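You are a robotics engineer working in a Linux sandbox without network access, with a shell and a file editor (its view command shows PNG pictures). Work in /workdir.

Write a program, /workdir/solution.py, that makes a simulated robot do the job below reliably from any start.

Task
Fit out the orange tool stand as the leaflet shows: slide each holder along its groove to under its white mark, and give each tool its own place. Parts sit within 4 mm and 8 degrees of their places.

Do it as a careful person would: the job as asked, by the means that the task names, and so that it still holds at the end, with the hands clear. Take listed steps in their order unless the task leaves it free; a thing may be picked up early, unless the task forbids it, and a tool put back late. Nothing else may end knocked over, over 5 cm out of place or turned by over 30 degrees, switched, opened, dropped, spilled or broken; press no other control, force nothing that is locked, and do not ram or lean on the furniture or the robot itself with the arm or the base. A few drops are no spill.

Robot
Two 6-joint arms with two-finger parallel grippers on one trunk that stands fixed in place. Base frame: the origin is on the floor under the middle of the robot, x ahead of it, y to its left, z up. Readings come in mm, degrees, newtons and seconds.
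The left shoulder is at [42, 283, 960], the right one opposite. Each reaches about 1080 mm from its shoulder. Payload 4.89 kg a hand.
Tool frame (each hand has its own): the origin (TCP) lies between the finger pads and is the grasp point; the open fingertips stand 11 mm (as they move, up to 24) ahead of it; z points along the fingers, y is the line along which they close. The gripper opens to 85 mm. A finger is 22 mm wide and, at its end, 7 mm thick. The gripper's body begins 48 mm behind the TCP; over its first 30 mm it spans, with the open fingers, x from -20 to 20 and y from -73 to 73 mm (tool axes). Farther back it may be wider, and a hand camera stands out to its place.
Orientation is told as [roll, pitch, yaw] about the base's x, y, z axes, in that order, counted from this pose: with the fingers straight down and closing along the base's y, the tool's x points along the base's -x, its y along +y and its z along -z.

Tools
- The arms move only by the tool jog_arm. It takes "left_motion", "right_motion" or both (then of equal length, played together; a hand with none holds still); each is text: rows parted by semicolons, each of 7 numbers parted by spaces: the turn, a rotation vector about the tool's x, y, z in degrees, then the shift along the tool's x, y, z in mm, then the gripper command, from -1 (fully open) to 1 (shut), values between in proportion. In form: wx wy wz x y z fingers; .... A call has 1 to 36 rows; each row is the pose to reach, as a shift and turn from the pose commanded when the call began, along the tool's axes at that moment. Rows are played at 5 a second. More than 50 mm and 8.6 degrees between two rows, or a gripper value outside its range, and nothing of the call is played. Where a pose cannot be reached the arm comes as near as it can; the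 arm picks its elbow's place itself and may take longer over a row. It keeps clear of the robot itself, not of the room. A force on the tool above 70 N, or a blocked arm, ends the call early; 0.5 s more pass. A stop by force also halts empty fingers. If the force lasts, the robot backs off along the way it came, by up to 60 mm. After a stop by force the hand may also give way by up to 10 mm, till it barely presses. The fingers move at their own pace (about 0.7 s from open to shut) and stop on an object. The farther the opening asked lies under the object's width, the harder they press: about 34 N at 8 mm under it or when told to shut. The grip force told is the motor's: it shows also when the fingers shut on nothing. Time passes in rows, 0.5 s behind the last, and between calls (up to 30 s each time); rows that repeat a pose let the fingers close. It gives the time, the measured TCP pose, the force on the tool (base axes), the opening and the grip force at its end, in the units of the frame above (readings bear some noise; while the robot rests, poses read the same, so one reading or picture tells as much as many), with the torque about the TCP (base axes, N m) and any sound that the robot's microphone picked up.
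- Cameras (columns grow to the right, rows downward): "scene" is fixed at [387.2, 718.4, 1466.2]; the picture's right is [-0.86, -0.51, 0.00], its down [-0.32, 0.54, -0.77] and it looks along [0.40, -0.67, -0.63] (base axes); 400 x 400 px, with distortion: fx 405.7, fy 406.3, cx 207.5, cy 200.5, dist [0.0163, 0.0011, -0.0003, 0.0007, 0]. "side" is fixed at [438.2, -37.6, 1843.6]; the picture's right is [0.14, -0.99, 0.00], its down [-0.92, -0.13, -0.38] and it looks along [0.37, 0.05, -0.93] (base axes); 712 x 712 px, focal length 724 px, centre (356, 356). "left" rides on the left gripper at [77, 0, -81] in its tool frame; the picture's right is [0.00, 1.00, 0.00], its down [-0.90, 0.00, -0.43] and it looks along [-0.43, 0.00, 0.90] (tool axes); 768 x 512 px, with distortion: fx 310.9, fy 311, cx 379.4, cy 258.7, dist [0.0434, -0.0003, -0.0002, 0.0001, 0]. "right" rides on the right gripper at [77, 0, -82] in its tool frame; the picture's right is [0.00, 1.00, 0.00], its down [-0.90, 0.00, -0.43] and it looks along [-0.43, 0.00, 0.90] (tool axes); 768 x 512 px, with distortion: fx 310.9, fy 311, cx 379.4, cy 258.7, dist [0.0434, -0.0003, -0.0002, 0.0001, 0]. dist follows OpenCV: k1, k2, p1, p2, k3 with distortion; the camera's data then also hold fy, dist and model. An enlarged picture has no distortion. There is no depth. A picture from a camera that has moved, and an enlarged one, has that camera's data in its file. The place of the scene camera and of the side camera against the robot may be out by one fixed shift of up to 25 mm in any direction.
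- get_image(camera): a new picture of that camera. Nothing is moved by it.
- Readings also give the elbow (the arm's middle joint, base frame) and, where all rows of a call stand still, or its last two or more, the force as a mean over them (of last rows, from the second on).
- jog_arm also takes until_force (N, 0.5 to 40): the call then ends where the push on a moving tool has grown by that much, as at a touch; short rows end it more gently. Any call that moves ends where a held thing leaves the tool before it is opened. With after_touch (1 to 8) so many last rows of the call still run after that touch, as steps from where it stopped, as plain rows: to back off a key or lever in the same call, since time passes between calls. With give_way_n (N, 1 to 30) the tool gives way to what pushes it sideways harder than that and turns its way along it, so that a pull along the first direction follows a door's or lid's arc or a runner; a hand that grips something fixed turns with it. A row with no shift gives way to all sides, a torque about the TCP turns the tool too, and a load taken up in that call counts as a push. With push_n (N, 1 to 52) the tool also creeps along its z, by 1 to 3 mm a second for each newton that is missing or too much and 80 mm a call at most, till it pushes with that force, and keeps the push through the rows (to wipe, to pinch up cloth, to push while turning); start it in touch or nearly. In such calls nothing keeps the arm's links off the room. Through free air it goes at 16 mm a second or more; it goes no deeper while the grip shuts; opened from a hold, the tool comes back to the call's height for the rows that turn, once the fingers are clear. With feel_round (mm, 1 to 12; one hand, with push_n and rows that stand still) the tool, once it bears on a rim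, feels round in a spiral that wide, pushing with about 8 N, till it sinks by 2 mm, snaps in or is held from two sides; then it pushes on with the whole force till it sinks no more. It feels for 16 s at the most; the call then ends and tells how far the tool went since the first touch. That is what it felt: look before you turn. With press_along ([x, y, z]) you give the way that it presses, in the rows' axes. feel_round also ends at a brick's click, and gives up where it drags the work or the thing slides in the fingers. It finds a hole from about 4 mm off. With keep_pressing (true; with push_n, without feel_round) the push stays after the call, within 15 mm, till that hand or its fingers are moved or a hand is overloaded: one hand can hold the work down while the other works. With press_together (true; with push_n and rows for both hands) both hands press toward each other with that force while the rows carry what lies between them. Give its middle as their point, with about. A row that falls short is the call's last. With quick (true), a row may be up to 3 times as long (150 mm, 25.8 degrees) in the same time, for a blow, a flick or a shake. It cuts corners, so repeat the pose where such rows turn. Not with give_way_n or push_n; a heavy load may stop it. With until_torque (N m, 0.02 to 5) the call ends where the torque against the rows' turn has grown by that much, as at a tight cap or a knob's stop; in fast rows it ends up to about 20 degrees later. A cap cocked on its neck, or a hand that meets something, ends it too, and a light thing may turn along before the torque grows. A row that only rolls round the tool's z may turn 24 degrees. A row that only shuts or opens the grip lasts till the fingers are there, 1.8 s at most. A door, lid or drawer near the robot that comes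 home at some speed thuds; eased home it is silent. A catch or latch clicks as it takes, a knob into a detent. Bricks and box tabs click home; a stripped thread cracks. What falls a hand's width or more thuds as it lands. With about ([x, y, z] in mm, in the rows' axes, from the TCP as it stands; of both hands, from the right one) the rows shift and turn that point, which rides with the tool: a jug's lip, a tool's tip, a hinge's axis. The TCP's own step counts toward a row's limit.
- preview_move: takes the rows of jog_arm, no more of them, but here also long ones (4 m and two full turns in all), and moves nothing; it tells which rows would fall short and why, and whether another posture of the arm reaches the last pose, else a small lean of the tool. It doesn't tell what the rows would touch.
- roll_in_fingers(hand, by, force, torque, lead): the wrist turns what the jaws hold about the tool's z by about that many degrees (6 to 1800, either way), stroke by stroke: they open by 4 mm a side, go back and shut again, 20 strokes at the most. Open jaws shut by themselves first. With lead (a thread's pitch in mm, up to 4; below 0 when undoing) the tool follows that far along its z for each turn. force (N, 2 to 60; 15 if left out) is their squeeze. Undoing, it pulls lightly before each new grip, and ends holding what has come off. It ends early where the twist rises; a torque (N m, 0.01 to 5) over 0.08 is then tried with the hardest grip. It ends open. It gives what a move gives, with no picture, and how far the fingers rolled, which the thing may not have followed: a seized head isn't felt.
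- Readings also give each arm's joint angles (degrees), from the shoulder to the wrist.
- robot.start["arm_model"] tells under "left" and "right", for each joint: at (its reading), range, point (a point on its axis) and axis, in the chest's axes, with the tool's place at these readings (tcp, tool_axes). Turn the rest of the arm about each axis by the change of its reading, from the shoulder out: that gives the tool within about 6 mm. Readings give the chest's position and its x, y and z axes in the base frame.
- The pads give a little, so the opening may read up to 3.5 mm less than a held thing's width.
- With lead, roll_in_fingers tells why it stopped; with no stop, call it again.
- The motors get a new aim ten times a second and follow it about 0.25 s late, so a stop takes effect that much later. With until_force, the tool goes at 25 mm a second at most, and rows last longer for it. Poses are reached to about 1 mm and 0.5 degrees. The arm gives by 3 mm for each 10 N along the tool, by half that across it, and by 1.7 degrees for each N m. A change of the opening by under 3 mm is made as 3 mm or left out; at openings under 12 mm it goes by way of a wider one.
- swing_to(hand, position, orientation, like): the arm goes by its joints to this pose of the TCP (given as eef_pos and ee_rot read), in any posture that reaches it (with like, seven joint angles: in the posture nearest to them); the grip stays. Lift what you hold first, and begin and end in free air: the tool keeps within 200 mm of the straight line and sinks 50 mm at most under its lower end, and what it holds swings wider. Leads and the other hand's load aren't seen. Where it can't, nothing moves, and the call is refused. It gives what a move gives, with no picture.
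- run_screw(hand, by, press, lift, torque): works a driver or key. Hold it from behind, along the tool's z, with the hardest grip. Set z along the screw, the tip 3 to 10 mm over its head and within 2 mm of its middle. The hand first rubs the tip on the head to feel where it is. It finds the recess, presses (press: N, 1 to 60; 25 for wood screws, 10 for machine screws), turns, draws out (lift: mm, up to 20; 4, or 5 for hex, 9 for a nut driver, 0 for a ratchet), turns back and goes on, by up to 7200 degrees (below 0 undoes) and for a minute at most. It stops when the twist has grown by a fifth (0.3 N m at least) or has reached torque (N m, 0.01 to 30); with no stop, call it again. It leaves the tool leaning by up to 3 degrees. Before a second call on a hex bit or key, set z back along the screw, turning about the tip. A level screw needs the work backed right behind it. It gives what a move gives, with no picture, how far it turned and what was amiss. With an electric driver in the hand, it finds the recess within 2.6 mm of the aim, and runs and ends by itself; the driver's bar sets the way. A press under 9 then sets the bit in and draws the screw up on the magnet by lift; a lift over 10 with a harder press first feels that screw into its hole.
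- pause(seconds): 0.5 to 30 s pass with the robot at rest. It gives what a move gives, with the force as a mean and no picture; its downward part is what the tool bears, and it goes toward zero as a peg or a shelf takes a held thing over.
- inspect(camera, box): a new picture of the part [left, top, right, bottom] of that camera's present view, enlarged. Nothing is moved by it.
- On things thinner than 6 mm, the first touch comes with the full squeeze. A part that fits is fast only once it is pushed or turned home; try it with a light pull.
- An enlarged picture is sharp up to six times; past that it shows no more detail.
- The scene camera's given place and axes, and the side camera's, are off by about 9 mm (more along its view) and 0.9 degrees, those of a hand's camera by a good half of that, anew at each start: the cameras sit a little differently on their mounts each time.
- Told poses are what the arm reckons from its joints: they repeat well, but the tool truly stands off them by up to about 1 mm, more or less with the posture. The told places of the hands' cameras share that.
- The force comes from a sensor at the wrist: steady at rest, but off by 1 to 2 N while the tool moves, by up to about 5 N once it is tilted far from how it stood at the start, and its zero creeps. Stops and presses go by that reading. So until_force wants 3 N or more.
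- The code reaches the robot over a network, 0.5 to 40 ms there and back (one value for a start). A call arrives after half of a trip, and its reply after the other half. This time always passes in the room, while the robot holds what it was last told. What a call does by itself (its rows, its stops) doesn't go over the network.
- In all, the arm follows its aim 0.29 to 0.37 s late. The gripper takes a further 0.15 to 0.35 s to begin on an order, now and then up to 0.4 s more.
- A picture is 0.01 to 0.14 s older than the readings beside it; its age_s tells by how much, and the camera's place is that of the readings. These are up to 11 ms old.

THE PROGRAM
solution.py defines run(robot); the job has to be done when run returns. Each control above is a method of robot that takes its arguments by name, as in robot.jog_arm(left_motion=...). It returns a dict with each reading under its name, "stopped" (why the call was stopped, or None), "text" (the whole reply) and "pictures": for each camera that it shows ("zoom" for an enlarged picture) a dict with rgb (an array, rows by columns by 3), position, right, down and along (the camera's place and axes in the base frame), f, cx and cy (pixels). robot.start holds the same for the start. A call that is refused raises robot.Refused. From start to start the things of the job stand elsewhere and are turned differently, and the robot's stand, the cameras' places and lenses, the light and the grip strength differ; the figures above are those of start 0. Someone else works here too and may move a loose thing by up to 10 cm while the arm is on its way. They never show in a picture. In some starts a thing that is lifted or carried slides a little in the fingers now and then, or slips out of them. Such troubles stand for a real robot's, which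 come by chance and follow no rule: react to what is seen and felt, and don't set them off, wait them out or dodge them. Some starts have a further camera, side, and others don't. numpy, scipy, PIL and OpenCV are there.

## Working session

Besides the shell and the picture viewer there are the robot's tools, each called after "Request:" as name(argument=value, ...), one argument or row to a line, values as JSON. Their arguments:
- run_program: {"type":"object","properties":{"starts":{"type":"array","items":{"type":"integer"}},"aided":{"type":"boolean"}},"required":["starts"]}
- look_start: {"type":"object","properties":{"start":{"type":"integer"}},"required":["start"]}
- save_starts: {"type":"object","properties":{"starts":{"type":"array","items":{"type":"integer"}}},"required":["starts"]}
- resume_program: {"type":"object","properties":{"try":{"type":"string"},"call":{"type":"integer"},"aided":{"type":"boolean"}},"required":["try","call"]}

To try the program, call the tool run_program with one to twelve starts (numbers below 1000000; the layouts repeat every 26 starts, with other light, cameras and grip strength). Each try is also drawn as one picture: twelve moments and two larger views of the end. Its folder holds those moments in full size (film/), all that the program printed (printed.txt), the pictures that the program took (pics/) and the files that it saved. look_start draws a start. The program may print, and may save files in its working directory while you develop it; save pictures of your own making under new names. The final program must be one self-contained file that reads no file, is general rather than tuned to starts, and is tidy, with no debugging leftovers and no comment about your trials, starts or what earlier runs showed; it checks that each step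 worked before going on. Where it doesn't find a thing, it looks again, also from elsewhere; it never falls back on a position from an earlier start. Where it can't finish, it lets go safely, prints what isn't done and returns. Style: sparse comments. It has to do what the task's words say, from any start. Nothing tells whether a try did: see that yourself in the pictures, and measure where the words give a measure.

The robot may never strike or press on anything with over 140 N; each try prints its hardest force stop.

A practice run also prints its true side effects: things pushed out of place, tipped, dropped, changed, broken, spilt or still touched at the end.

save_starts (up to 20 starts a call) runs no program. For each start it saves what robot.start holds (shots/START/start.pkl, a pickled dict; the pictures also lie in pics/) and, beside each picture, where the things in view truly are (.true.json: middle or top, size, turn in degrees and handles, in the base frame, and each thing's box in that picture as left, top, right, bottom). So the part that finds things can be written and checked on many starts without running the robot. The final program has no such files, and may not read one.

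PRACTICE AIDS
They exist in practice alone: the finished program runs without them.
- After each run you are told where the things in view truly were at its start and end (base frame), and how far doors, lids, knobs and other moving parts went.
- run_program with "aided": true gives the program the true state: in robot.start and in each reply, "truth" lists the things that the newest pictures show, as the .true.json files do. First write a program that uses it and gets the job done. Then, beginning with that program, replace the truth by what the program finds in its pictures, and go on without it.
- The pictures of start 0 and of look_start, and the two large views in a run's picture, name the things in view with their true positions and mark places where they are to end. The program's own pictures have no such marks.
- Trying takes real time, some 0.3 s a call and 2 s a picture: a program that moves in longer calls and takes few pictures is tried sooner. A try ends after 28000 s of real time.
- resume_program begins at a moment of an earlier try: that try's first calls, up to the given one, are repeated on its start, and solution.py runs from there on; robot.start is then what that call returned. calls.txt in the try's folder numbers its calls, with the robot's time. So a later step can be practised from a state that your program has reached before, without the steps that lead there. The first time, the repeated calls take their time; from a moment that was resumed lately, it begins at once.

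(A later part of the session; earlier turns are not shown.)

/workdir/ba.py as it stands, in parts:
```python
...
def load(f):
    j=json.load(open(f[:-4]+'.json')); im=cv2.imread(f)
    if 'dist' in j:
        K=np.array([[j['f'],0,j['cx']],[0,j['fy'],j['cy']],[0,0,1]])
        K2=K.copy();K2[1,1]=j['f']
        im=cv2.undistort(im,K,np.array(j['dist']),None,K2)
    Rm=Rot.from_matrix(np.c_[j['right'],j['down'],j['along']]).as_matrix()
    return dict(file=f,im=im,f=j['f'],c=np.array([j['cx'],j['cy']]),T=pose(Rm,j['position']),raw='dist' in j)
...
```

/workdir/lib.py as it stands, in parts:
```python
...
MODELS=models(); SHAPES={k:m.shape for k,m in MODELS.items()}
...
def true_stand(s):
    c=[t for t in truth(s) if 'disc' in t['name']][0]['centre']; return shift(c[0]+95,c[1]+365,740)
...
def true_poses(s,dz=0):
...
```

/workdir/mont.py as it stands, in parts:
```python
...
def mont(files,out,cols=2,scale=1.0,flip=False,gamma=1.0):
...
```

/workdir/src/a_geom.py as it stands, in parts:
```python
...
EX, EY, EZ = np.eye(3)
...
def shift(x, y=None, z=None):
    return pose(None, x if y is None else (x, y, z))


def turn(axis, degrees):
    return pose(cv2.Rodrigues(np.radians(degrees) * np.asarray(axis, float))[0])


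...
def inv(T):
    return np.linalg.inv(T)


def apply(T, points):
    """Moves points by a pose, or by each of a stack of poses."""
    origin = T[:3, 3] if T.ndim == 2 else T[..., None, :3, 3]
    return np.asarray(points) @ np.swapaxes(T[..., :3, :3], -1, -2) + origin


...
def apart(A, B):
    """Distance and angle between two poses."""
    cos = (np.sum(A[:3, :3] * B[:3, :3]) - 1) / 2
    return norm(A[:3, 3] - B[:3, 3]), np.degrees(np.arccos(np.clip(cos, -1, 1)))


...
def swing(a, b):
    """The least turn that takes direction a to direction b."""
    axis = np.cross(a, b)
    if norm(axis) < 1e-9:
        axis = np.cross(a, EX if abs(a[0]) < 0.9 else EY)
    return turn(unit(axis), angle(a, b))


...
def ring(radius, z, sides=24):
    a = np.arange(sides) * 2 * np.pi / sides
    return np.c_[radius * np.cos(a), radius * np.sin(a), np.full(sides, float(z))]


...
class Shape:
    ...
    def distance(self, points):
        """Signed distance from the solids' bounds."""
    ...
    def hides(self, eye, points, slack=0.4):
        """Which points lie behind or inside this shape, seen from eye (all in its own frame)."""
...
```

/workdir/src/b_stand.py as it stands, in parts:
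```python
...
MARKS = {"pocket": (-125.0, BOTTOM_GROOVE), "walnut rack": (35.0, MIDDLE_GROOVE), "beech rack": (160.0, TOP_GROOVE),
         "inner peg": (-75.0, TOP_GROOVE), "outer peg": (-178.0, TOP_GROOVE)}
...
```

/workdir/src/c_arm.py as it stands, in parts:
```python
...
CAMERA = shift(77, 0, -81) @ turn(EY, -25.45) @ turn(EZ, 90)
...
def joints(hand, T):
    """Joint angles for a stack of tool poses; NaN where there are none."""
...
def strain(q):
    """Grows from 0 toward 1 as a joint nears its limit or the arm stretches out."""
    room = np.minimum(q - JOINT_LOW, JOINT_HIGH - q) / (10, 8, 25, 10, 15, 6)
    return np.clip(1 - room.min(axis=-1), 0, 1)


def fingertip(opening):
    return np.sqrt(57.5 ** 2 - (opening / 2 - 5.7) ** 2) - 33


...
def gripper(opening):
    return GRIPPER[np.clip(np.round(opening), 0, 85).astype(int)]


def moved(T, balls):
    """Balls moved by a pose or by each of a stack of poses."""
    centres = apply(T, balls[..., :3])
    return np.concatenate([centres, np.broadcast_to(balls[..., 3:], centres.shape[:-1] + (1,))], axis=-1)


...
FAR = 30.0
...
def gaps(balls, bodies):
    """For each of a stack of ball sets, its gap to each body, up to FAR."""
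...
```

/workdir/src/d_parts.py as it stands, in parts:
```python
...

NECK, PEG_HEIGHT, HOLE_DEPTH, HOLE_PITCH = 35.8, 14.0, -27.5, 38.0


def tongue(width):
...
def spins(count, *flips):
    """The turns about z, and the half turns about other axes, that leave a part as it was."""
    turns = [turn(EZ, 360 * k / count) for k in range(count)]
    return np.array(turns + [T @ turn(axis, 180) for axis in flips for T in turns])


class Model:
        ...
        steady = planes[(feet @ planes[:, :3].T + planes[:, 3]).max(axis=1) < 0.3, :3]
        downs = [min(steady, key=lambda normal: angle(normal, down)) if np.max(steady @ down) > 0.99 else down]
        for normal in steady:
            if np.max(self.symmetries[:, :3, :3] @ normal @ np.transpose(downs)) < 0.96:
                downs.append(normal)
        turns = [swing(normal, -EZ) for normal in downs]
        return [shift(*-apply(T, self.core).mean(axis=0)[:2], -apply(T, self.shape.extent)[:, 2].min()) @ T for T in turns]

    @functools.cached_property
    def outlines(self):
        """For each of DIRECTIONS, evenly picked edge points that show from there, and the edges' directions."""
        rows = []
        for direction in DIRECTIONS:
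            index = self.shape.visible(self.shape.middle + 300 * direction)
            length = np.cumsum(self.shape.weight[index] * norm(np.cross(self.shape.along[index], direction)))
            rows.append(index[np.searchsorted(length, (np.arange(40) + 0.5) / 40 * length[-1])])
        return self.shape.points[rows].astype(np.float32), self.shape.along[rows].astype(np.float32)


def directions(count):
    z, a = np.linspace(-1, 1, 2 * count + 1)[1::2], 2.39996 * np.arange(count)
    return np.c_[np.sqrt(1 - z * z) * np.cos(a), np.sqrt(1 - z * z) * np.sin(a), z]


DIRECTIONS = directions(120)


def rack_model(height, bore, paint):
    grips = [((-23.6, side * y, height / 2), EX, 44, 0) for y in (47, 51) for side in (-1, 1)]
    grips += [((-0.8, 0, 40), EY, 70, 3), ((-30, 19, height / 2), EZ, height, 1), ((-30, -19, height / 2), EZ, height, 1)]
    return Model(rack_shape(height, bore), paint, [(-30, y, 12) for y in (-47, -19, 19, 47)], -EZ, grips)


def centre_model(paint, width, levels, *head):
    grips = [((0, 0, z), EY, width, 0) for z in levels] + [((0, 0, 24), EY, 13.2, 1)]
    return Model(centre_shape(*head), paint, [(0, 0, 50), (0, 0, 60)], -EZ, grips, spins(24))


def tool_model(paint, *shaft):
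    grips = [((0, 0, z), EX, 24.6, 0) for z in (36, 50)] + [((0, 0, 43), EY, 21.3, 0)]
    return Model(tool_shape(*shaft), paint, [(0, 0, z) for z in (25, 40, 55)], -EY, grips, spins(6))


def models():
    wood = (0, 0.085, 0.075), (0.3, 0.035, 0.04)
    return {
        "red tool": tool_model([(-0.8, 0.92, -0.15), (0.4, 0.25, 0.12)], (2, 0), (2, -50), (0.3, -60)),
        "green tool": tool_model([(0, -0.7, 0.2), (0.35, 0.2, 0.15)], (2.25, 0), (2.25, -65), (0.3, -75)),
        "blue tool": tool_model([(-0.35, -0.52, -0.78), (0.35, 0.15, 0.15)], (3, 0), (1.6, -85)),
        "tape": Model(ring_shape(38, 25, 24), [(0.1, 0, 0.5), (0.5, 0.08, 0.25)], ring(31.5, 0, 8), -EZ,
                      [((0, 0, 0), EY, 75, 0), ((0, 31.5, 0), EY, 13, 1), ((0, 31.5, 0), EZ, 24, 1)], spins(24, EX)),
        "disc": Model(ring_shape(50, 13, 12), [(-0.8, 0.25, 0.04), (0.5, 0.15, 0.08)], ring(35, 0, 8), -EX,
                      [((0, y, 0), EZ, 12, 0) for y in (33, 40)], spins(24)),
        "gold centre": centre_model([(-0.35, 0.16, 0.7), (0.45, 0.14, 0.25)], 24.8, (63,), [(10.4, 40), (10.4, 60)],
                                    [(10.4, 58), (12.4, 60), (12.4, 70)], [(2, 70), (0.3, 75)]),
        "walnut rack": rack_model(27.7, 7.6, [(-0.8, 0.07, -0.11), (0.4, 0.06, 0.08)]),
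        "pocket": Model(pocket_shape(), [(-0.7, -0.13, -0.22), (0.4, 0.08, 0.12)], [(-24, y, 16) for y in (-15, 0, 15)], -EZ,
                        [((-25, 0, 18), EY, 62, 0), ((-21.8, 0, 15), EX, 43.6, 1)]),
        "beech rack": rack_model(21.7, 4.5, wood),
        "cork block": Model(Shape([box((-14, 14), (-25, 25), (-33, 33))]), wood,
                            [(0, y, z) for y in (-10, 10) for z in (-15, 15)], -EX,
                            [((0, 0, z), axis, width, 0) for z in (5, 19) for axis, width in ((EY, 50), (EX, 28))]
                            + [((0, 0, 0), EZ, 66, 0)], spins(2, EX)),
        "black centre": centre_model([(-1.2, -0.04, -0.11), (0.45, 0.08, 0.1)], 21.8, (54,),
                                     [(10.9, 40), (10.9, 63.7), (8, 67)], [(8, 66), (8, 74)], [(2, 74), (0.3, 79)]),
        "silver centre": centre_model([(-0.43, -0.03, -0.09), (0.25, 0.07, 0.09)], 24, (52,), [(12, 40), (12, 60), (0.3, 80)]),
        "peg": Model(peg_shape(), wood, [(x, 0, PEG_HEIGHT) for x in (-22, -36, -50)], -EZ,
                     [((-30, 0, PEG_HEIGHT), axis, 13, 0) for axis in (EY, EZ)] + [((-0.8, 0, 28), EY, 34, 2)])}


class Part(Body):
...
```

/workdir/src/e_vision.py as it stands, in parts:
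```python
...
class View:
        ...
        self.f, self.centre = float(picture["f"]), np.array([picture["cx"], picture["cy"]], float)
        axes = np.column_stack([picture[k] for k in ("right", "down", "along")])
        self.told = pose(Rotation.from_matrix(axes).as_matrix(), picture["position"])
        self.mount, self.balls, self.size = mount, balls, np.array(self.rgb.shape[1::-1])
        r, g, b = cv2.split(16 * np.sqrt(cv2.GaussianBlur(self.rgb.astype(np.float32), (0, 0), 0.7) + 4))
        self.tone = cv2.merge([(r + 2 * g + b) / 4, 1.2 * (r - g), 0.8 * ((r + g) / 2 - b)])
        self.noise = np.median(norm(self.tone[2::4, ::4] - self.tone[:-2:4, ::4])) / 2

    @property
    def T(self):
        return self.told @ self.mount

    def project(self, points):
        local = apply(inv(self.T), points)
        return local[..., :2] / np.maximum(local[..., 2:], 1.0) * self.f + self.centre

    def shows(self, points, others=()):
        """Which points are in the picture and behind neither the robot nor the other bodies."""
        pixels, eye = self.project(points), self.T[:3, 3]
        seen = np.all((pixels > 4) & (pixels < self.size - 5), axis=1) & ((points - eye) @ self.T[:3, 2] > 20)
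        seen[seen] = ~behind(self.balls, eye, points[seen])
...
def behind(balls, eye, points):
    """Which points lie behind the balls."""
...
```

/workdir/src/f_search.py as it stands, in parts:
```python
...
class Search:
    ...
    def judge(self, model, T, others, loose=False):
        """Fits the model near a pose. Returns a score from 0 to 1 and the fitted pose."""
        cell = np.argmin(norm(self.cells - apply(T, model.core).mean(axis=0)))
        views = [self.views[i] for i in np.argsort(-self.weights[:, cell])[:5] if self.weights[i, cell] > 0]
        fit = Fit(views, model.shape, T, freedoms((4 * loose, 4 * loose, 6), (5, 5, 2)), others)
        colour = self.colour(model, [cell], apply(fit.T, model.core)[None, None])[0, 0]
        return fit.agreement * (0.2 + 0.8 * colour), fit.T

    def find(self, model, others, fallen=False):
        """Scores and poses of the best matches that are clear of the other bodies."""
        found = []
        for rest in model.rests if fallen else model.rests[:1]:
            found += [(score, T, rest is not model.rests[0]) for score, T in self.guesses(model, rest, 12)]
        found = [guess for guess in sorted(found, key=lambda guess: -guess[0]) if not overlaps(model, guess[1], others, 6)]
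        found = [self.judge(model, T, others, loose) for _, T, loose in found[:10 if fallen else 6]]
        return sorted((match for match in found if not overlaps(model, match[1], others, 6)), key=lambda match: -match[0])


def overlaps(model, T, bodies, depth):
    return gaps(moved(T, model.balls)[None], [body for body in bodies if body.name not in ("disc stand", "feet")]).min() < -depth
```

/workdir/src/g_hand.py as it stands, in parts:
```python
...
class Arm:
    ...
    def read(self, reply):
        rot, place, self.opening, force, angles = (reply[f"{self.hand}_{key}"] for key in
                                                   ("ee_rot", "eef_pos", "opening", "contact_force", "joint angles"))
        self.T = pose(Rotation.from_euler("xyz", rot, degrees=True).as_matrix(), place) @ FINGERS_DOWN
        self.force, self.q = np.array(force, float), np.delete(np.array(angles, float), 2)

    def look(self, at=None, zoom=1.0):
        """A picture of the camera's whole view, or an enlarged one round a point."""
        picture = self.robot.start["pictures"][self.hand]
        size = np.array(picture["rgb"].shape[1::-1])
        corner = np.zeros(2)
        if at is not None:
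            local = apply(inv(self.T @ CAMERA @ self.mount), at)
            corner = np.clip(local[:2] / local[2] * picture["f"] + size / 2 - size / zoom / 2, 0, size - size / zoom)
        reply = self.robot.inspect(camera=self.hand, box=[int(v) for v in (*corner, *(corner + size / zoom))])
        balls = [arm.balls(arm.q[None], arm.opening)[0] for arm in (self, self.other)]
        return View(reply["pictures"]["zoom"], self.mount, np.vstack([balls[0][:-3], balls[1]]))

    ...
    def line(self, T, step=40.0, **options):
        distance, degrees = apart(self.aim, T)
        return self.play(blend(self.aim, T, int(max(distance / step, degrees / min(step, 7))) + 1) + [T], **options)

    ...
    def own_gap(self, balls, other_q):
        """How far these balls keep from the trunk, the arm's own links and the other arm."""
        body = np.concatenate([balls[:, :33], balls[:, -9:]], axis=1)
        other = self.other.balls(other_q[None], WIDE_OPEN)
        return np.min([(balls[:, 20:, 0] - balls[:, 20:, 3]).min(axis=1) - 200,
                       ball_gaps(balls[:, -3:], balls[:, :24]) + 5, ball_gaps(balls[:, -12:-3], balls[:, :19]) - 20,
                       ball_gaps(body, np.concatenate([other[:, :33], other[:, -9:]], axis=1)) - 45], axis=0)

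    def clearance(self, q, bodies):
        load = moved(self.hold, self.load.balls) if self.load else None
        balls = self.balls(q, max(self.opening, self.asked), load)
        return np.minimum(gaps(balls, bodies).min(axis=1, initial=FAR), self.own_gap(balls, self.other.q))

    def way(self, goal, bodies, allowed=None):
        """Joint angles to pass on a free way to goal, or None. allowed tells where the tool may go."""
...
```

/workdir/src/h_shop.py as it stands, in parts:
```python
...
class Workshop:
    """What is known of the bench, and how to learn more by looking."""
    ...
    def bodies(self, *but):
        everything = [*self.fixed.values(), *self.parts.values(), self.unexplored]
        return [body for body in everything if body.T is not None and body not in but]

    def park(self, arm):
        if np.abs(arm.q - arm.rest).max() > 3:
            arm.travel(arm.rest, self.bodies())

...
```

View /tmp/m.png

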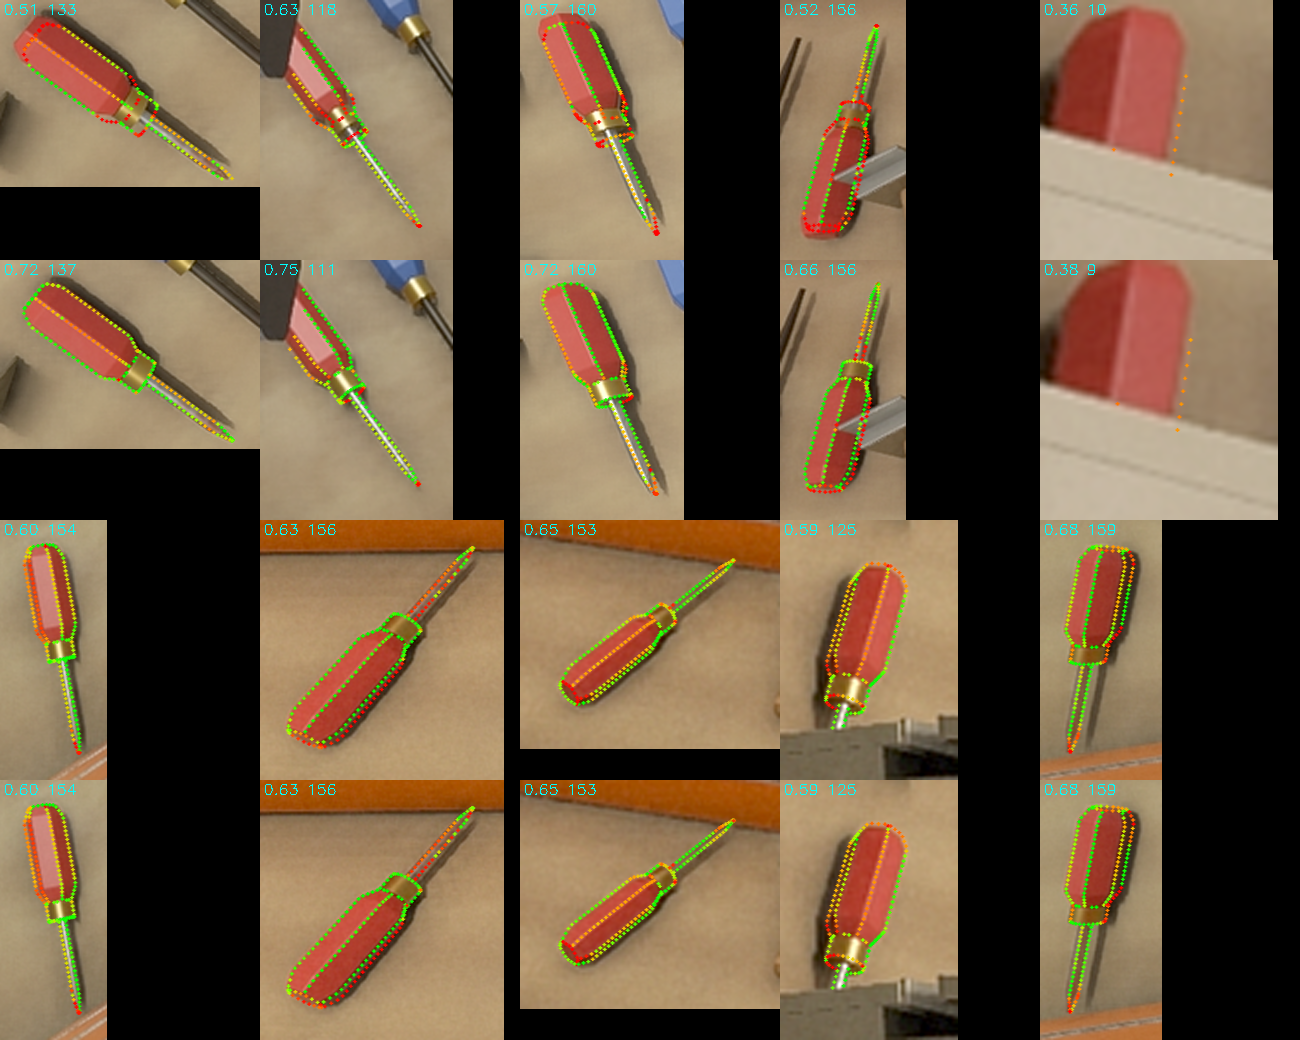

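```bash
cd /workdir && python3 - <<'E'
s=open('src/f_search.py').read()
a=s.index('        found = [self.judge(model, T, others, loose)')
b=s.index('def overlaps')
s=s[:a]+'''        found = [(*self.judge(model, T, others, loose), loose) for _, T, loose in found[:10 if fallen else 5]]
        found = [match for match in found if not overlaps(model, match[1], others, 6)]
        if not found:
            return 0, None
        score, T, loose = max(found, key=lambda match: match[0])
        nearby = [self.judge(model, shift(step) @ T, others, loose) for step in ring(4.5, 0, 4)]
        return max([(score, T)] + nearby, key=lambda match: match[0])


'''+s[b:]
s=s.replace('"""Scores and poses of the best matches that are clear of the other bodies."""','"""Score and pose of the best match that is clear of the other bodies."""')
open('src/f_search.py','w').write(s)

s=open('src/d_parts.py').read()
s=s.replace("""[((0, 0, 0), EY, 75, 0), ((0, 31.5, 0), EY, 13, 1), ((0, 31.5, 0), EZ, 24, 1)], spins(24, EX))""","""[((0, 0, 0), EY, 76, 0)], spins(24, EX))""")
s=s.replace('''

def directions(count):''','''
    @functools.cached_property
    def grasps(self):
        """Tool poses in the part's frame, one of each symmetric set, with their widths and costs."""
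        rows, known = [], set()
        x, z = np.meshgrid(np.arange(-10, 11, 2.0), np.arange(-35, 0, 2.0))
        for middle, axis, width, cost in self.grips:
            pads = np.array([np.c_[x.ravel(), np.full(x.size, y), z.ravel() + fingertip(width)] for y in (-width / 2, width / 2)])
            hand = np.vstack([gripper(width + 4), gripper(width + SPARE), moved(shift(0, 0, -20), gripper(width + SPARE))])
            for tilt, spin, depth in itertools.product(range(0, 360, 15), (0, 180), (1, 4, 7.5, 12, 17)):
                T = shift(middle) @ swing(EY, axis) @ turn(EY, tilt) @ turn(EZ, spin) @ shift(0, 0, depth - fingertip(width))
                key = min(map(tuple, (self.symmetries @ T)[:, :3].reshape(-1, 12).round(2)))
                area = 4 * np.sum(self.shape.distance(apply(T, pads)) < 1.5, axis=1).min()
                if key not in known and area > 70 and np.min(self.shape.distance(apply(T, hand[:, :3])) - hand[:, 3]) > 0.5:
                    rows.append((T, width, cost + 250 / area + 4 * (1 - self.in_sight(inv(T), width)) ** 2))
                known.add(key)
        return tuple(map(np.array, zip(*rows)))

    def in_sight(self, hold, width):
        """The share of the part's outline that the camera of the hand that holds it sees."""
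        eye = CAMERA[:3, 3]
        side = np.argmax(DIRECTIONS @ (apply(inv(hold), eye) - self.shape.middle))
        points = apply(hold, self.outlines[0][side])
        local = apply(inv(CAMERA), points)
        seen = np.all(np.abs(local[:, :2]) < local[:, 2:] * (1.15, 0.75), axis=1) & ~behind(gripper(width)[:-3], eye, points)
        return np.mean(seen & ~self.shape.hides(apply(inv(hold), eye), self.outlines[0][side]))


def directions(count):''')
s=s.replace("NECK, PEG_HEIGHT, HOLE_DEPTH, HOLE_PITCH = 35.8, 14.0, -27.5, 38.0\n","NECK, PEG_HEIGHT, HOLE_DEPTH, HOLE_PITCH = 35.8, 14.0, -27.5, 38.0\nSPARE = 14.0\n")
open('src/d_parts.py','w').write(s)
s=open('src/g_hand.py').read()
s=s.replace("self.load.balls","self.load.model.balls")
open('src/g_hand.py','w').write(s)
E
python3 -c "
exec(open('/workdir/lib.py').read())
for k,m in MODELS.items():
    t=time.time(); T,w,c=m.grasps
    print(k,len(T),{float(x):(int((w==x).sum()),round(float(c[w==x].min()),1),round(float(np.median(c[w==x])),1)) for x in set(w)},round(time.time()-t,2))
"
```

```text
red tool 212 {24.6: (212, 0.6, 1.0)} 0.29
green tool 196 {24.6: (196, 0.6, 1.1)} 0.29
blue tool 187 {24.6: (187, 0.5, 1.1)} 0.28
tape 60 {76.0: (60, 0.4, 0.7)} 0.08
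disc 336 {12.0: (336, 0.4, 1.8)} 0.18
gold centre 190 {24.8: (116, 1.2, 1.6), 13.2: (74, 1.9, 2.6)} 0.28
walnut rack 684 {27.7: (244, 1.3, 2.2), 44.0: (380, 0.5, 1.1), 70.0: (60, 4.4, 5.1)} 0.87
pocket 382 {43.6: (142, 1.3, 1.7), 62.0: (240, 0.3, 0.5)} 0.33
beech rack 770 {44.0: (396, 0.6, 1.2), 21.7: (248, 1.3, 2.1), 70.0: (126, 4.2, 5.0)} 0.82
cork block 487 {50.0: (212, 0.3, 0.6), 28.0: (215, 0.3, 0.6), 66.0: (60, 0.3, 0.4)} 0.27
black centre 194 {13.2: (74, 2.0, 2.6), 21.8: (120, 0.7, 1.2)} 0.27
silver centre 184 {24.0: (120, 0.6, 1.1), 13.2: (64, 2.1, 2.8)} 0.19
peg 486 {34.0: (230, 3.1, 4.0), 13.0: (256, 0.9, 1.9)} 0.54
```

```bash
cd /workdir && sed -i 's/    grips = \[((0, 0, z), EX, 24.6, 0) for z in (36, 50)\] + \[((0, 0, 43), EY, 21.3, 0)\]/    grips = [((0, 0, z), EX, 24.6, 0) for z in (36, 50)]/' src/d_parts.py && cat > src/i_plan.py <<'E'


# ---------------------------------------------------------------- choosing a grasp

BACK = 60.0


class Spot:
    """The poses that carry a part to where it is let go, and the bodies that it may touch on the way."""

    def __init__(self, path, touching):
        self.path, self.touching = np.array(path), touching


def on_bench(T, bodies):
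    return Spot([shift(0, 0, z) @ T for z in (50, 25, 0)], bodies)


class Rating:
    """For tool poses in a part's frame: what it costs to use each at a spot, and which loose parts are in its way."""

    def __init__(self, shop, arm, part, spot, hands, closed, opened):
        bodies = shop.bodies(part)
        loose = np.array([isinstance(body, Part) and not body.placed for body in bodies])
        tools = spot.path[:, None] @ hands
        tools = np.concatenate([tools, [tools[-1] @ shift(0, 0, -d) for d in (0, 0.4 * BACK, BACK)]])
        q = joints(arm.hand, tools).reshape(*tools.shape[:2], 6)
        carried = gaps(moved(spot.path, part.model.balls), bodies).min(axis=0)
        carried[[body in spot.touching for body in bodies]] = FAR
        gap, live = np.tile(carried, (len(hands), 1)), np.all(np.abs(np.diff(q, axis=0)) < 40, axis=(0, 2))
        ends = [len(spot.path), len(spot.path) - 1, len(q) - 1, 0]
        for k in dict.fromkeys(ends + list(range(len(q)))):
            index = np.flatnonzero(live)
            balls = arm.balls(q[k, index], (closed if k < len(spot.path) else opened)[index])
            balls[:, np.r_[:33, -9:0], 3] += 4
            gap[index] = np.minimum(gap[index], gaps(balls, bodies))
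            live[index] = gap[index][:, ~loose].min(axis=1) > 2
            if k in ends[1:]:
                live[index] &= arm.own_gap(balls, arm.other.rest) > -4
        self.blocked, self.bodies, self.tools, self.q = (gap < 3) & loose, bodies, tools, q
        tight = 3 * np.clip(1 - gap / [6 if body.name == "bench" else 14 for body in bodies], 0, 1) ** 2
        self.cost = np.where(live, tight.sum(axis=1) + 6 * self.blocked.sum(axis=1) + 3 * strain(q).max(axis=0) ** 2, np.inf)

    def blockers(self, index):
        return [body for body, blocked in zip(self.bodies, self.blocked[index]) if blocked]


class Options:
    """The best way to use each of a part's grasps at a spot, among the part's symmetries."""

    def __init__(self, shop, arm, part, spot, wanted=None):
        T, width, _ = part.model.grasps
        self.wanted = np.arange(len(T)) if wanted is None else np.flatnonzero(wanted)
        self.count = len(part.model.symmetries)
        self.hands = (part.model.symmetries @ T[self.wanted, None]).reshape(-1, 4, 4)
        width = np.repeat(width[self.wanted], self.count)
        self.rating = Rating(shop, arm, part, spot, self.hands, width, width + SPARE)
        self.cost = np.full(len(T), np.inf)
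        self.cost[self.wanted] = self.rating.cost.reshape(-1, self.count).min(axis=1)

    def best(self, grasp):
        first = np.searchsorted(self.wanted, grasp) * self.count
        return first + np.argmin(self.rating.cost[first:first + self.count])


class Plan:
    """An arm and a grasp that take a part from where it lies to a spot."""

    def __init__(self, arm, part, pick, place, shunned=()):
        T, width, cost = part.model.grasps
        cost = cost + pick.cost + place.cost + 0.3 * arm.parked
        for other in shunned:
            if other.arm is arm and other.part is part:
                cost = cost + 2 * (np.sum(T[:, :3, :3] * T[other.grasp, :3, :3], axis=(1, 2)) > 2.9)
        self.arm, self.part, self.grasp = arm, part, np.argmin(cost)
        self.cost, self.width, self.blockers = cost[self.grasp], width[self.grasp], []
        if self.cost < np.inf:
            i, j = pick.best(self.grasp), place.best(self.grasp)
            self.hand, self.start = pick.hands[i], pick.rating.q[-1, i]
            self.blockers = list(dict.fromkeys(pick.rating.blockers(i) + place.rating.blockers(j)))
            q = np.vstack([pick.rating.q[:, i], place.rating.q[:, j]])
            self.swept = arm.balls(q, self.width + SPARE, moved(inv(T[self.grasp]), part.model.balls)).reshape(-1, 4)
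E
python3 - <<'E'
s=open('/workdir/src/g_hand.py').read()
s=s.replace('''    def look(self, at=None''','''    @property
    def parked(self):
        return np.abs(self.q - self.rest).max() < 3

    def look(self, at=None''')
open('/workdir/src/g_hand.py','w').write(s)
s=open('/workdir/src/h_shop.py').read()
s=s.replace("if np.abs(arm.q - arm.rest).max() > 3:","if not arm.parked:")
open('/workdir/src/h_shop.py','w').write(s)
E
cat > t7.py <<'E'
exec(open('/workdir/lib.py').read())
class R: start=pickle.load(open('/workdir/shots/0/start.pkl','rb'))
def shop(s):
    w=Workshop(R); B=true_stand(s)
    for b in w.fixed.values(): b.T=B
    for n,T in true_poses(s):
        same=[p for p in w.parts.values() if p.name==n]
        if any(apart(p.T,T)[0]<5 for p in same): continue
        p=Part(n,MODELS[n]); p.T=T; w.parts[n+'2'*len(same)]=p
    for a in w.arms: a.q=a.rest
    return w
def hung(w,y,g): return w.board.T@shift(0,y,g-NECK)
def spots(w):
    P=w.parts; B=w.board
    def hang(name,mark,side,half,end=None):
        y,g=MARKS[mark]; e=side*(230+half); line=lambda y,x=0,z=0: hung(w,y,g)@shift(-0.65+x,0,0.85+z)
        last=y if end is None else e-side*end
        return name,Spot([line(e+side*10,-35,20),line(e+side*10)]+[line(v) for v in np.linspace(e,last,int(abs(e-last)/40)+2)],[B]),hung(w,y,g)
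    def drop(name,sup,local,lift):
        T=P[sup].T@local
        return name,Spot([shift(0,0,z)@T for z in np.linspace(lift,0,4)],[P[sup]]),T
    yield hang('pocket','pocket',-1,25)
    yield drop('cork block','pocket',shift(-22.6,0,35.4),50)
    yield hang('walnut rack','walnut rack',1,35,55)
    for n,y in (('gold',-38),('black',0),('silver',38)):
        if n+' centre' in P: yield drop(n+' centre','walnut rack',shift(HOLE_DEPTH,y,27.7-40),58)
    yield hang('beech rack','beech rack',1,35,55)
    for n,y,l in (('blue',-38,85),('green',0,75),('red',38,60)): yield drop(n+' tool','beech rack',shift(HOLE_DEPTH,y,21.7),l+15)
    yield hang('peg','inner peg',-1,17)
    yield hang('peg2','outer peg',-1,17)
    for n,sup,x,x2,dz in (('tape','peg2',-18.2,-18.2,18.5),('disc','peg',-42,-12.2,6.5)):
        f=lambda x,z: P[sup].T@shift(x,0,14-z)@turn(EY,-90)
        yield n,Spot([f(-90,0),f(-60,0),f(x,0),f(x,dz)],[P[sup]]),f(x2,dz)
if __name__=='__main__':
  for s in map(int,sys.argv[1:]):
    w=shop(s); out=[]; t=time.time()
    for n,spot,goal in spots(w):
        p=w.parts[n]; plans=[]
        for a in w.arms:
            place=Options(w,a,p,spot); pick=Options(w,a,p,on_bench(p.T,w.bodies()),np.isfinite(place.cost))
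            plans.append(Plan(a,p,pick,place))
        b=min(plans,key=lambda x:x.cost)
        o=f'{n[:6]} {b.arm.hand[0]}{b.cost:.1f}' if b.cost<np.inf else f'{n[:6]} NONE('+','.join(f'{Options(w,a,p,on_bench(p.T,w.bodies())).cost.min():.1f}' for a in w.arms)+')'
        out.append(o+(str([x.name[:6] for x in b.blockers]) if b.blockers else ''))
        p.T=goal; p.placed=True
    print(s,f'{time.time()-t:.0f}s',' '.join(out))
E
export OMP_NUM_THREADS=1 OPENBLAS_NUM_THREADS=1; python3 t7.py 0 1 4 5 9 10 & python3 t7.py 2 3 6 8 11 12; wait
```

```text
0 10s pocket r22.0['peg', 'cork b'] cork b r10.5['disc'] walnut l1.7 gold c l1.8 black  l4.8 silver l5.2 beech  NONE(0.0,0.1) blue t r1.7 green  l3.7 red to l3.6 peg r4.0 peg2 r3.4 tape r2.1 disc r2.6
1 3s pocket r13.0['cork b'] cork b r2.9 walnut l2.3 gold c l1.9 black  l4.6 silver NONE(inf,inf) beech  NONE(0.4,inf) blue t l2.4 green  l2.5 red to l3.6 peg r4.0 peg2 r4.0 tape r2.1 disc r4.5
4 4s pocket NONE(inf,inf) cork b r12.0['disc'] walnut l1.7 gold c l1.8 black  l4.6 silver l5.2 beech  l2.0 blue t l3.0 green  l3.0 red to l3.0 peg r4.0 peg2 l3.9 tape l2.1 disc r3.4
5 4s pocket NONE(inf,0.0) cork b l2.1 walnut NONE(0.0,inf) gold c NONE(inf,inf) black  l4.6 beech  l2.0 blue t l1.9 green  l3.0 red to l2.3 peg r4.0 peg2 r4.0 tape r3.4 disc r3.4
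9 5s pocket r13.0['cork b'] cork b r2.1 walnut l3.1 gold c l1.8 black  l4.4 silver NONE(inf,inf) beech  l4.1 blue t l4.2 green  l2.4 red to l2.3 peg r4.0 peg2 r3.4 tape r2.1 disc r2.6
10 5s pocket r13.0['cork b'] cork b r11.2['disc'] walnut NONE(inf,inf) gold c l1.8 black  l4.8 silver l5.2 beech  l2.0 blue t l2.9 green  l2.5 red to l2.4 peg r3.4 peg2 r3.4 tape r2.1 disc r2.6
2 10s pocket NONE(inf,0.0) cork b r11.8['peg'] walnut l1.7 gold c l1.8 black  l5.3 silver l5.2 beech  l2.0 blue t r1.7 green  l2.4 red to l2.3 peg l3.7 peg2 l3.7 tape l2.1 disc r2.6
3 4s pocket NONE(inf,inf) cork b l3.6 walnut l2.1 gold c l1.8 black  l4.7 silver l5.3 beech  l2.5 blue t r1.7 green  l2.4 red to l2.3 peg r4.0 peg2 r4.0 tape r2.1 disc r2.7
6 5s pocket r13.8['tape'] cork b r2.3 walnut NONE(0.0,0.0) gold c l1.8 black  l4.8 silver l6.8 beech  l2.0 blue t l1.8 green  l3.7 red to l2.3 peg r4.0 peg2 r3.4 tape r2.1 disc r2.6
8 5s pocket NONE(inf,inf) cork b r12.2['disc'] walnut l1.7 gold c l1.8 black  NONE(inf,inf) silver r5.2 beech  l2.0 blue t r1.7 green  l2.4 red to l11.5['peg'] peg r3.4 peg2 r3.4 tape r2.1 disc r2.6
11 5s pocket r23.2['peg', 'cork b'] cork b r3.8 walnut l1.7 gold c r6.9 black  l4.6 silver r5.2 beech  NONE(0.7,inf) blue t l1.7 green  l2.4 red to l2.3 peg r3.4 peg2 r4.0 tape r2.1 disc r2.6
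12 4s pocket NONE(inf,0.3) cork b r11.0['disc'] walnut l1.7 gold c l1.8 black  l4.8 silver l5.2 beech  l2.1 blue t r1.7 green  l3.7 red to l3.0 peg r4.0 peg2 r4.0 tape l2.1 disc r3.0
```

```bash
cd /workdir && cat >> lib.py <<'E'
def topview(bodies,B,balls=None,scale=0.62,label=''):
    W,H=int(1100*scale),int(560*scale); im=np.full((H,W,3),255,np.uint8)
    px=lambda P: np.int32(np.c_[(600-P[:,1])*scale,(260-P[:,0])*scale])
    for b in bodies:
        for so in b.shape.solids:
            P=apply(inv(B)@b.T,so.corners); cv2.polylines(im,[cv2.convexHull(px(P))],True,(0,0,200) if isinstance(b,Part) else (90,90,90),1,cv2.LINE_AA)
        if isinstance(b,Part): cv2.putText(im,b.name[:3],tuple(map(int,px(apply(inv(B)@b.T,b.shape.middle)[None])[0])),0,0.35,(200,0,0),1)
    if balls is not None:
        P=apply(inv(B),balls[:,:3])
        for p,r in zip(px(P),balls[:,3]): cv2.circle(im,tuple(map(int,p)),int(r*scale),(0,160,0),1)
    cv2.putText(im,label,(3,14),0,0.5,(0,0,0),1)
    return im
E
cat > t8.py <<'E'
exec(open('/workdir/t7.py').read().split("if __name__")[0])
mont([topview(shop(s).bodies(),true_stand(s),label=f'{s} {true_stand(s)[:2,3]}') for s in (0,1,2,3,4,5,6,8,9,10,11,12)],'/tmp/m.png',3)
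E
python3 t8.py
```

```text
(no output)
```

View /tmp/m.png

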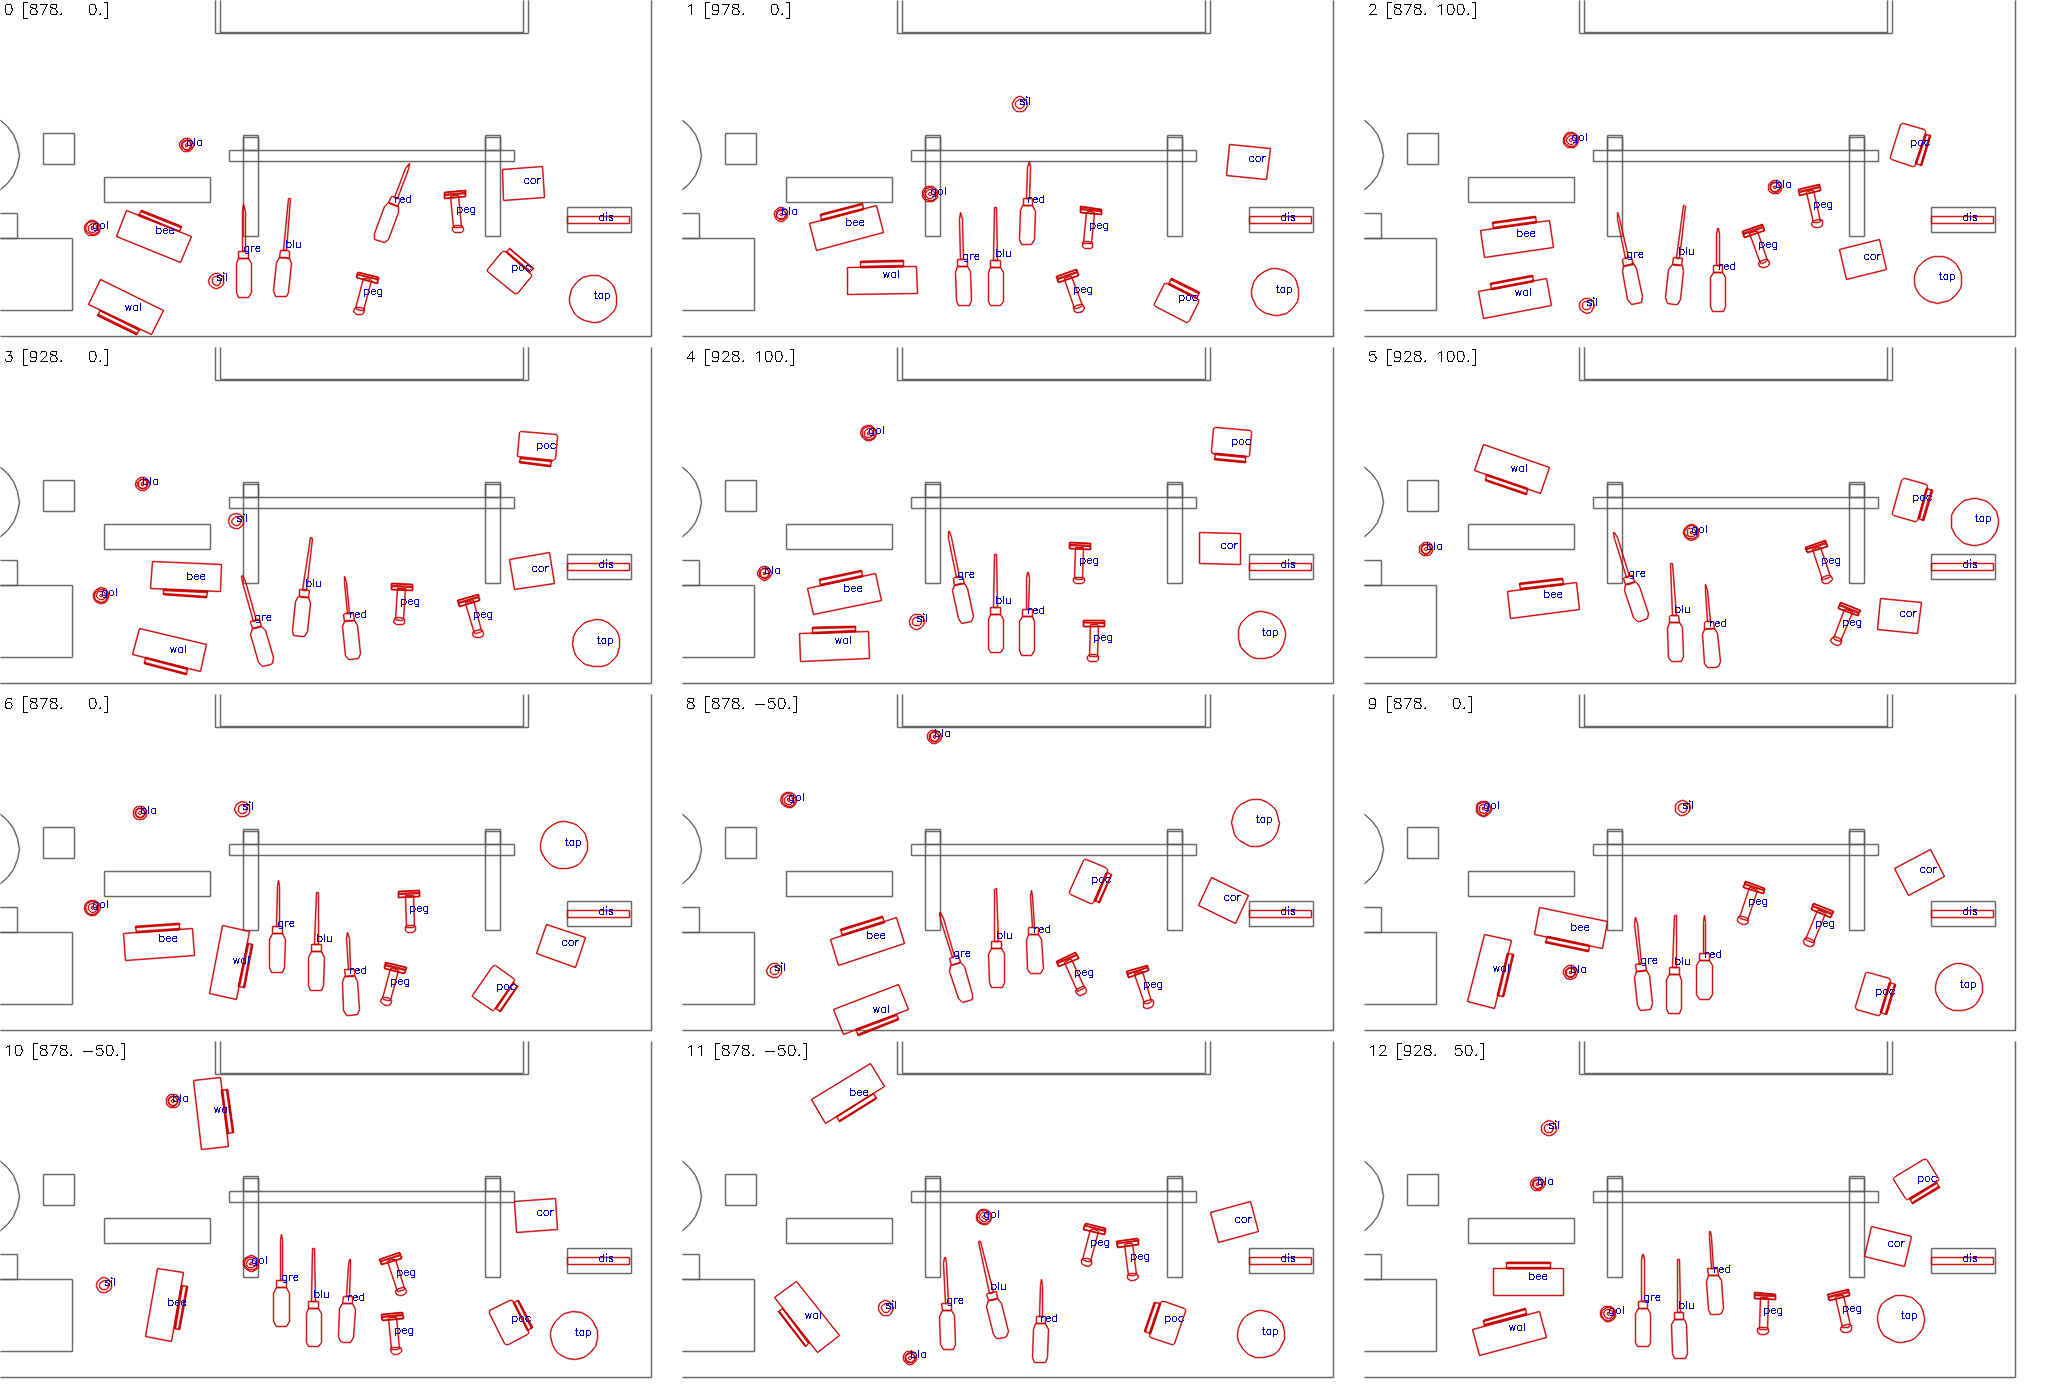

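```bash
cd /workdir && cat > t9.py <<'E'
exec(open('/workdir/t7.py').read().split("if __name__")[0])
rng=np.random.default_rng(0)
def loose(m,n,yaw,roll):
    T,w,c=m.grasps; i=rng.integers(len(T),size=n); S=m.symmetries[rng.integers(len(m.symmetries),size=n)]
    e=rng.uniform(-1,1,(n,6))*[roll,8,yaw,4,0,3]
    D=np.tile(np.eye(4),(n,1,1)); D[:,:3,:3]=Rotation.from_rotvec(np.radians(e[:,:3])).as_matrix(); D[:,:3,3]=e[:,3:]
    if m.round: S=np.array([turn(EZ,a) for a in rng.uniform(0,360,n)])
    return S@T[i]@D,w[i],e
for s,n in [(3,'pocket'),(4,'pocket'),(8,'pocket'),(5,'gold centre'),(8,'black centre'),(9,'silver centre'),(10,'walnut rack'),(1,'silver centre'),(11,'beech rack')]:
    w=shop(s); p=w.parts[n]; out=[]
    for BACK in (60,25):
      for yaw,roll in ((0,0),(15,15)):
        H,wd,e=loose(p.model,12000,yaw,roll); best=[]
        for a in w.arms:
            r=Rating(w,a,p,Spot([shift(0,0,z)@p.T for z in (20,0)],w.bodies()),H,wd,wd+SPARE); k=np.argmin(r.cost)
            if r.cost[k]<np.inf: best.append(f'{a.hand[0]} n={np.isfinite(r.cost).sum()} c={r.cost[k]:.1f} w={wd[k]} z={r.tools[1,k,:3,2]} q3={r.q[1,k,2]:.0f}')
        print(s,n,BACK,yaw,best)
E
OMP_NUM_THREADS=1 python3 t9.py
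```

```text
3 pocket 60 0 []
3 pocket 60 15 ['r n=27 c=0.2 w=62.0 z=[ 0.37  0.16 -0.92] q3=34']
3 pocket 25 0 []
3 pocket 25 15 ['r n=27 c=0.0 w=62.0 z=[ 0.38  0.18 -0.91] q3=33']
4 pocket 60 0 ['r n=10 c=4.3 w=62.0 z=[ 0.38 -0.03 -0.92] q3=14']
4 pocket 60 15 ['r n=48 c=0.0 w=62.0 z=[ 0.47  0.16 -0.87] q3=34']
4 pocket 25 0 ['r n=10 c=3.7 w=62.0 z=[ 0.38 -0.03 -0.92] q3=16']
4 pocket 25 15 ['r n=63 c=0.0 w=62.0 z=[ 0.5   0.11 -0.86] q3=36']
8 pocket 60 0 []
8 pocket 60 15 []
8 pocket 25 0 []
8 pocket 25 15 []
5 gold centre 60 0 ['l n=650 c=0.0 w=24.8 z=[ 0.38  0.01 -0.92] q3=70', 'r n=331 c=0.0 w=24.8 z=[ 0.64  0.12 -0.76] q3=35']
5 gold centre 60 15 ['l n=691 c=0.0 w=24.8 z=[ 0.42 -0.4  -0.81] q3=79', 'r n=361 c=0.0 w=24.8 z=[ 0.54  0.57 -0.61] q3=48']
5 gold centre 25 0 ['l n=628 c=0.0 w=24.8 z=[ 0.46  0.23 -0.86] q3=69', 'r n=310 c=0.0 w=24.8 z=[ 0.64  0.47 -0.61] q3=49']
5 gold centre 25 15 ['l n=678 c=0.0 w=24.8 z=[ 0.48 -0.43 -0.76] q3=81', 'r n=324 c=0.0 w=24.8 z=[ 0.51  0.57 -0.64] q3=48']
8 black centre 60 0 []
8 black centre 60 15 ['l n=1 c=1.9 w=21.8 z=[ 0.54 -0.38 -0.75] q3=29']
8 black centre 25 0 []
8 black centre 25 15 ['l n=1 c=4.2 w=21.8 z=[ 0.68 -0.45 -0.58] q3=39']
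9 silver centre 60 0 []
9 silver centre 60 15 []
9 silver centre 25 0 []
9 silver centre 25 15 []
10 walnut rack 60 0 []
10 walnut rack 60 15 ['l n=18 c=0.0 w=44.0 z=[ 0.13 -0.2  -0.97] q3=33']
10 walnut rack 25 0 []
10 walnut rack 25 15 ['l n=24 c=0.5 w=44.0 z=[ 0.07 -0.19 -0.98] q3=25']
1 silver centre 60 0 []
1 silver centre 60 15 []
1 silver centre 25 0 []
1 silver centre 25 15 []
11 beech rack 60 0 ['l n=63 c=0.4 w=44.0 z=[ 0.23 -0.37 -0.9 ] q3=27']
11 beech rack 60 15 ['l n=102 c=0.0 w=70.0 z=[ 0.61  0.09 -0.78] q3=47']
11 beech rack 25 0 ['l n=74 c=0.0 w=44.0 z=[ 0.29 -0.46 -0.84] q3=32']
11 beech rack 25 15 ['l n=126 c=0.0 w=70.0 z=[ 0.46 -0.02 -0.89] q3=40']
```

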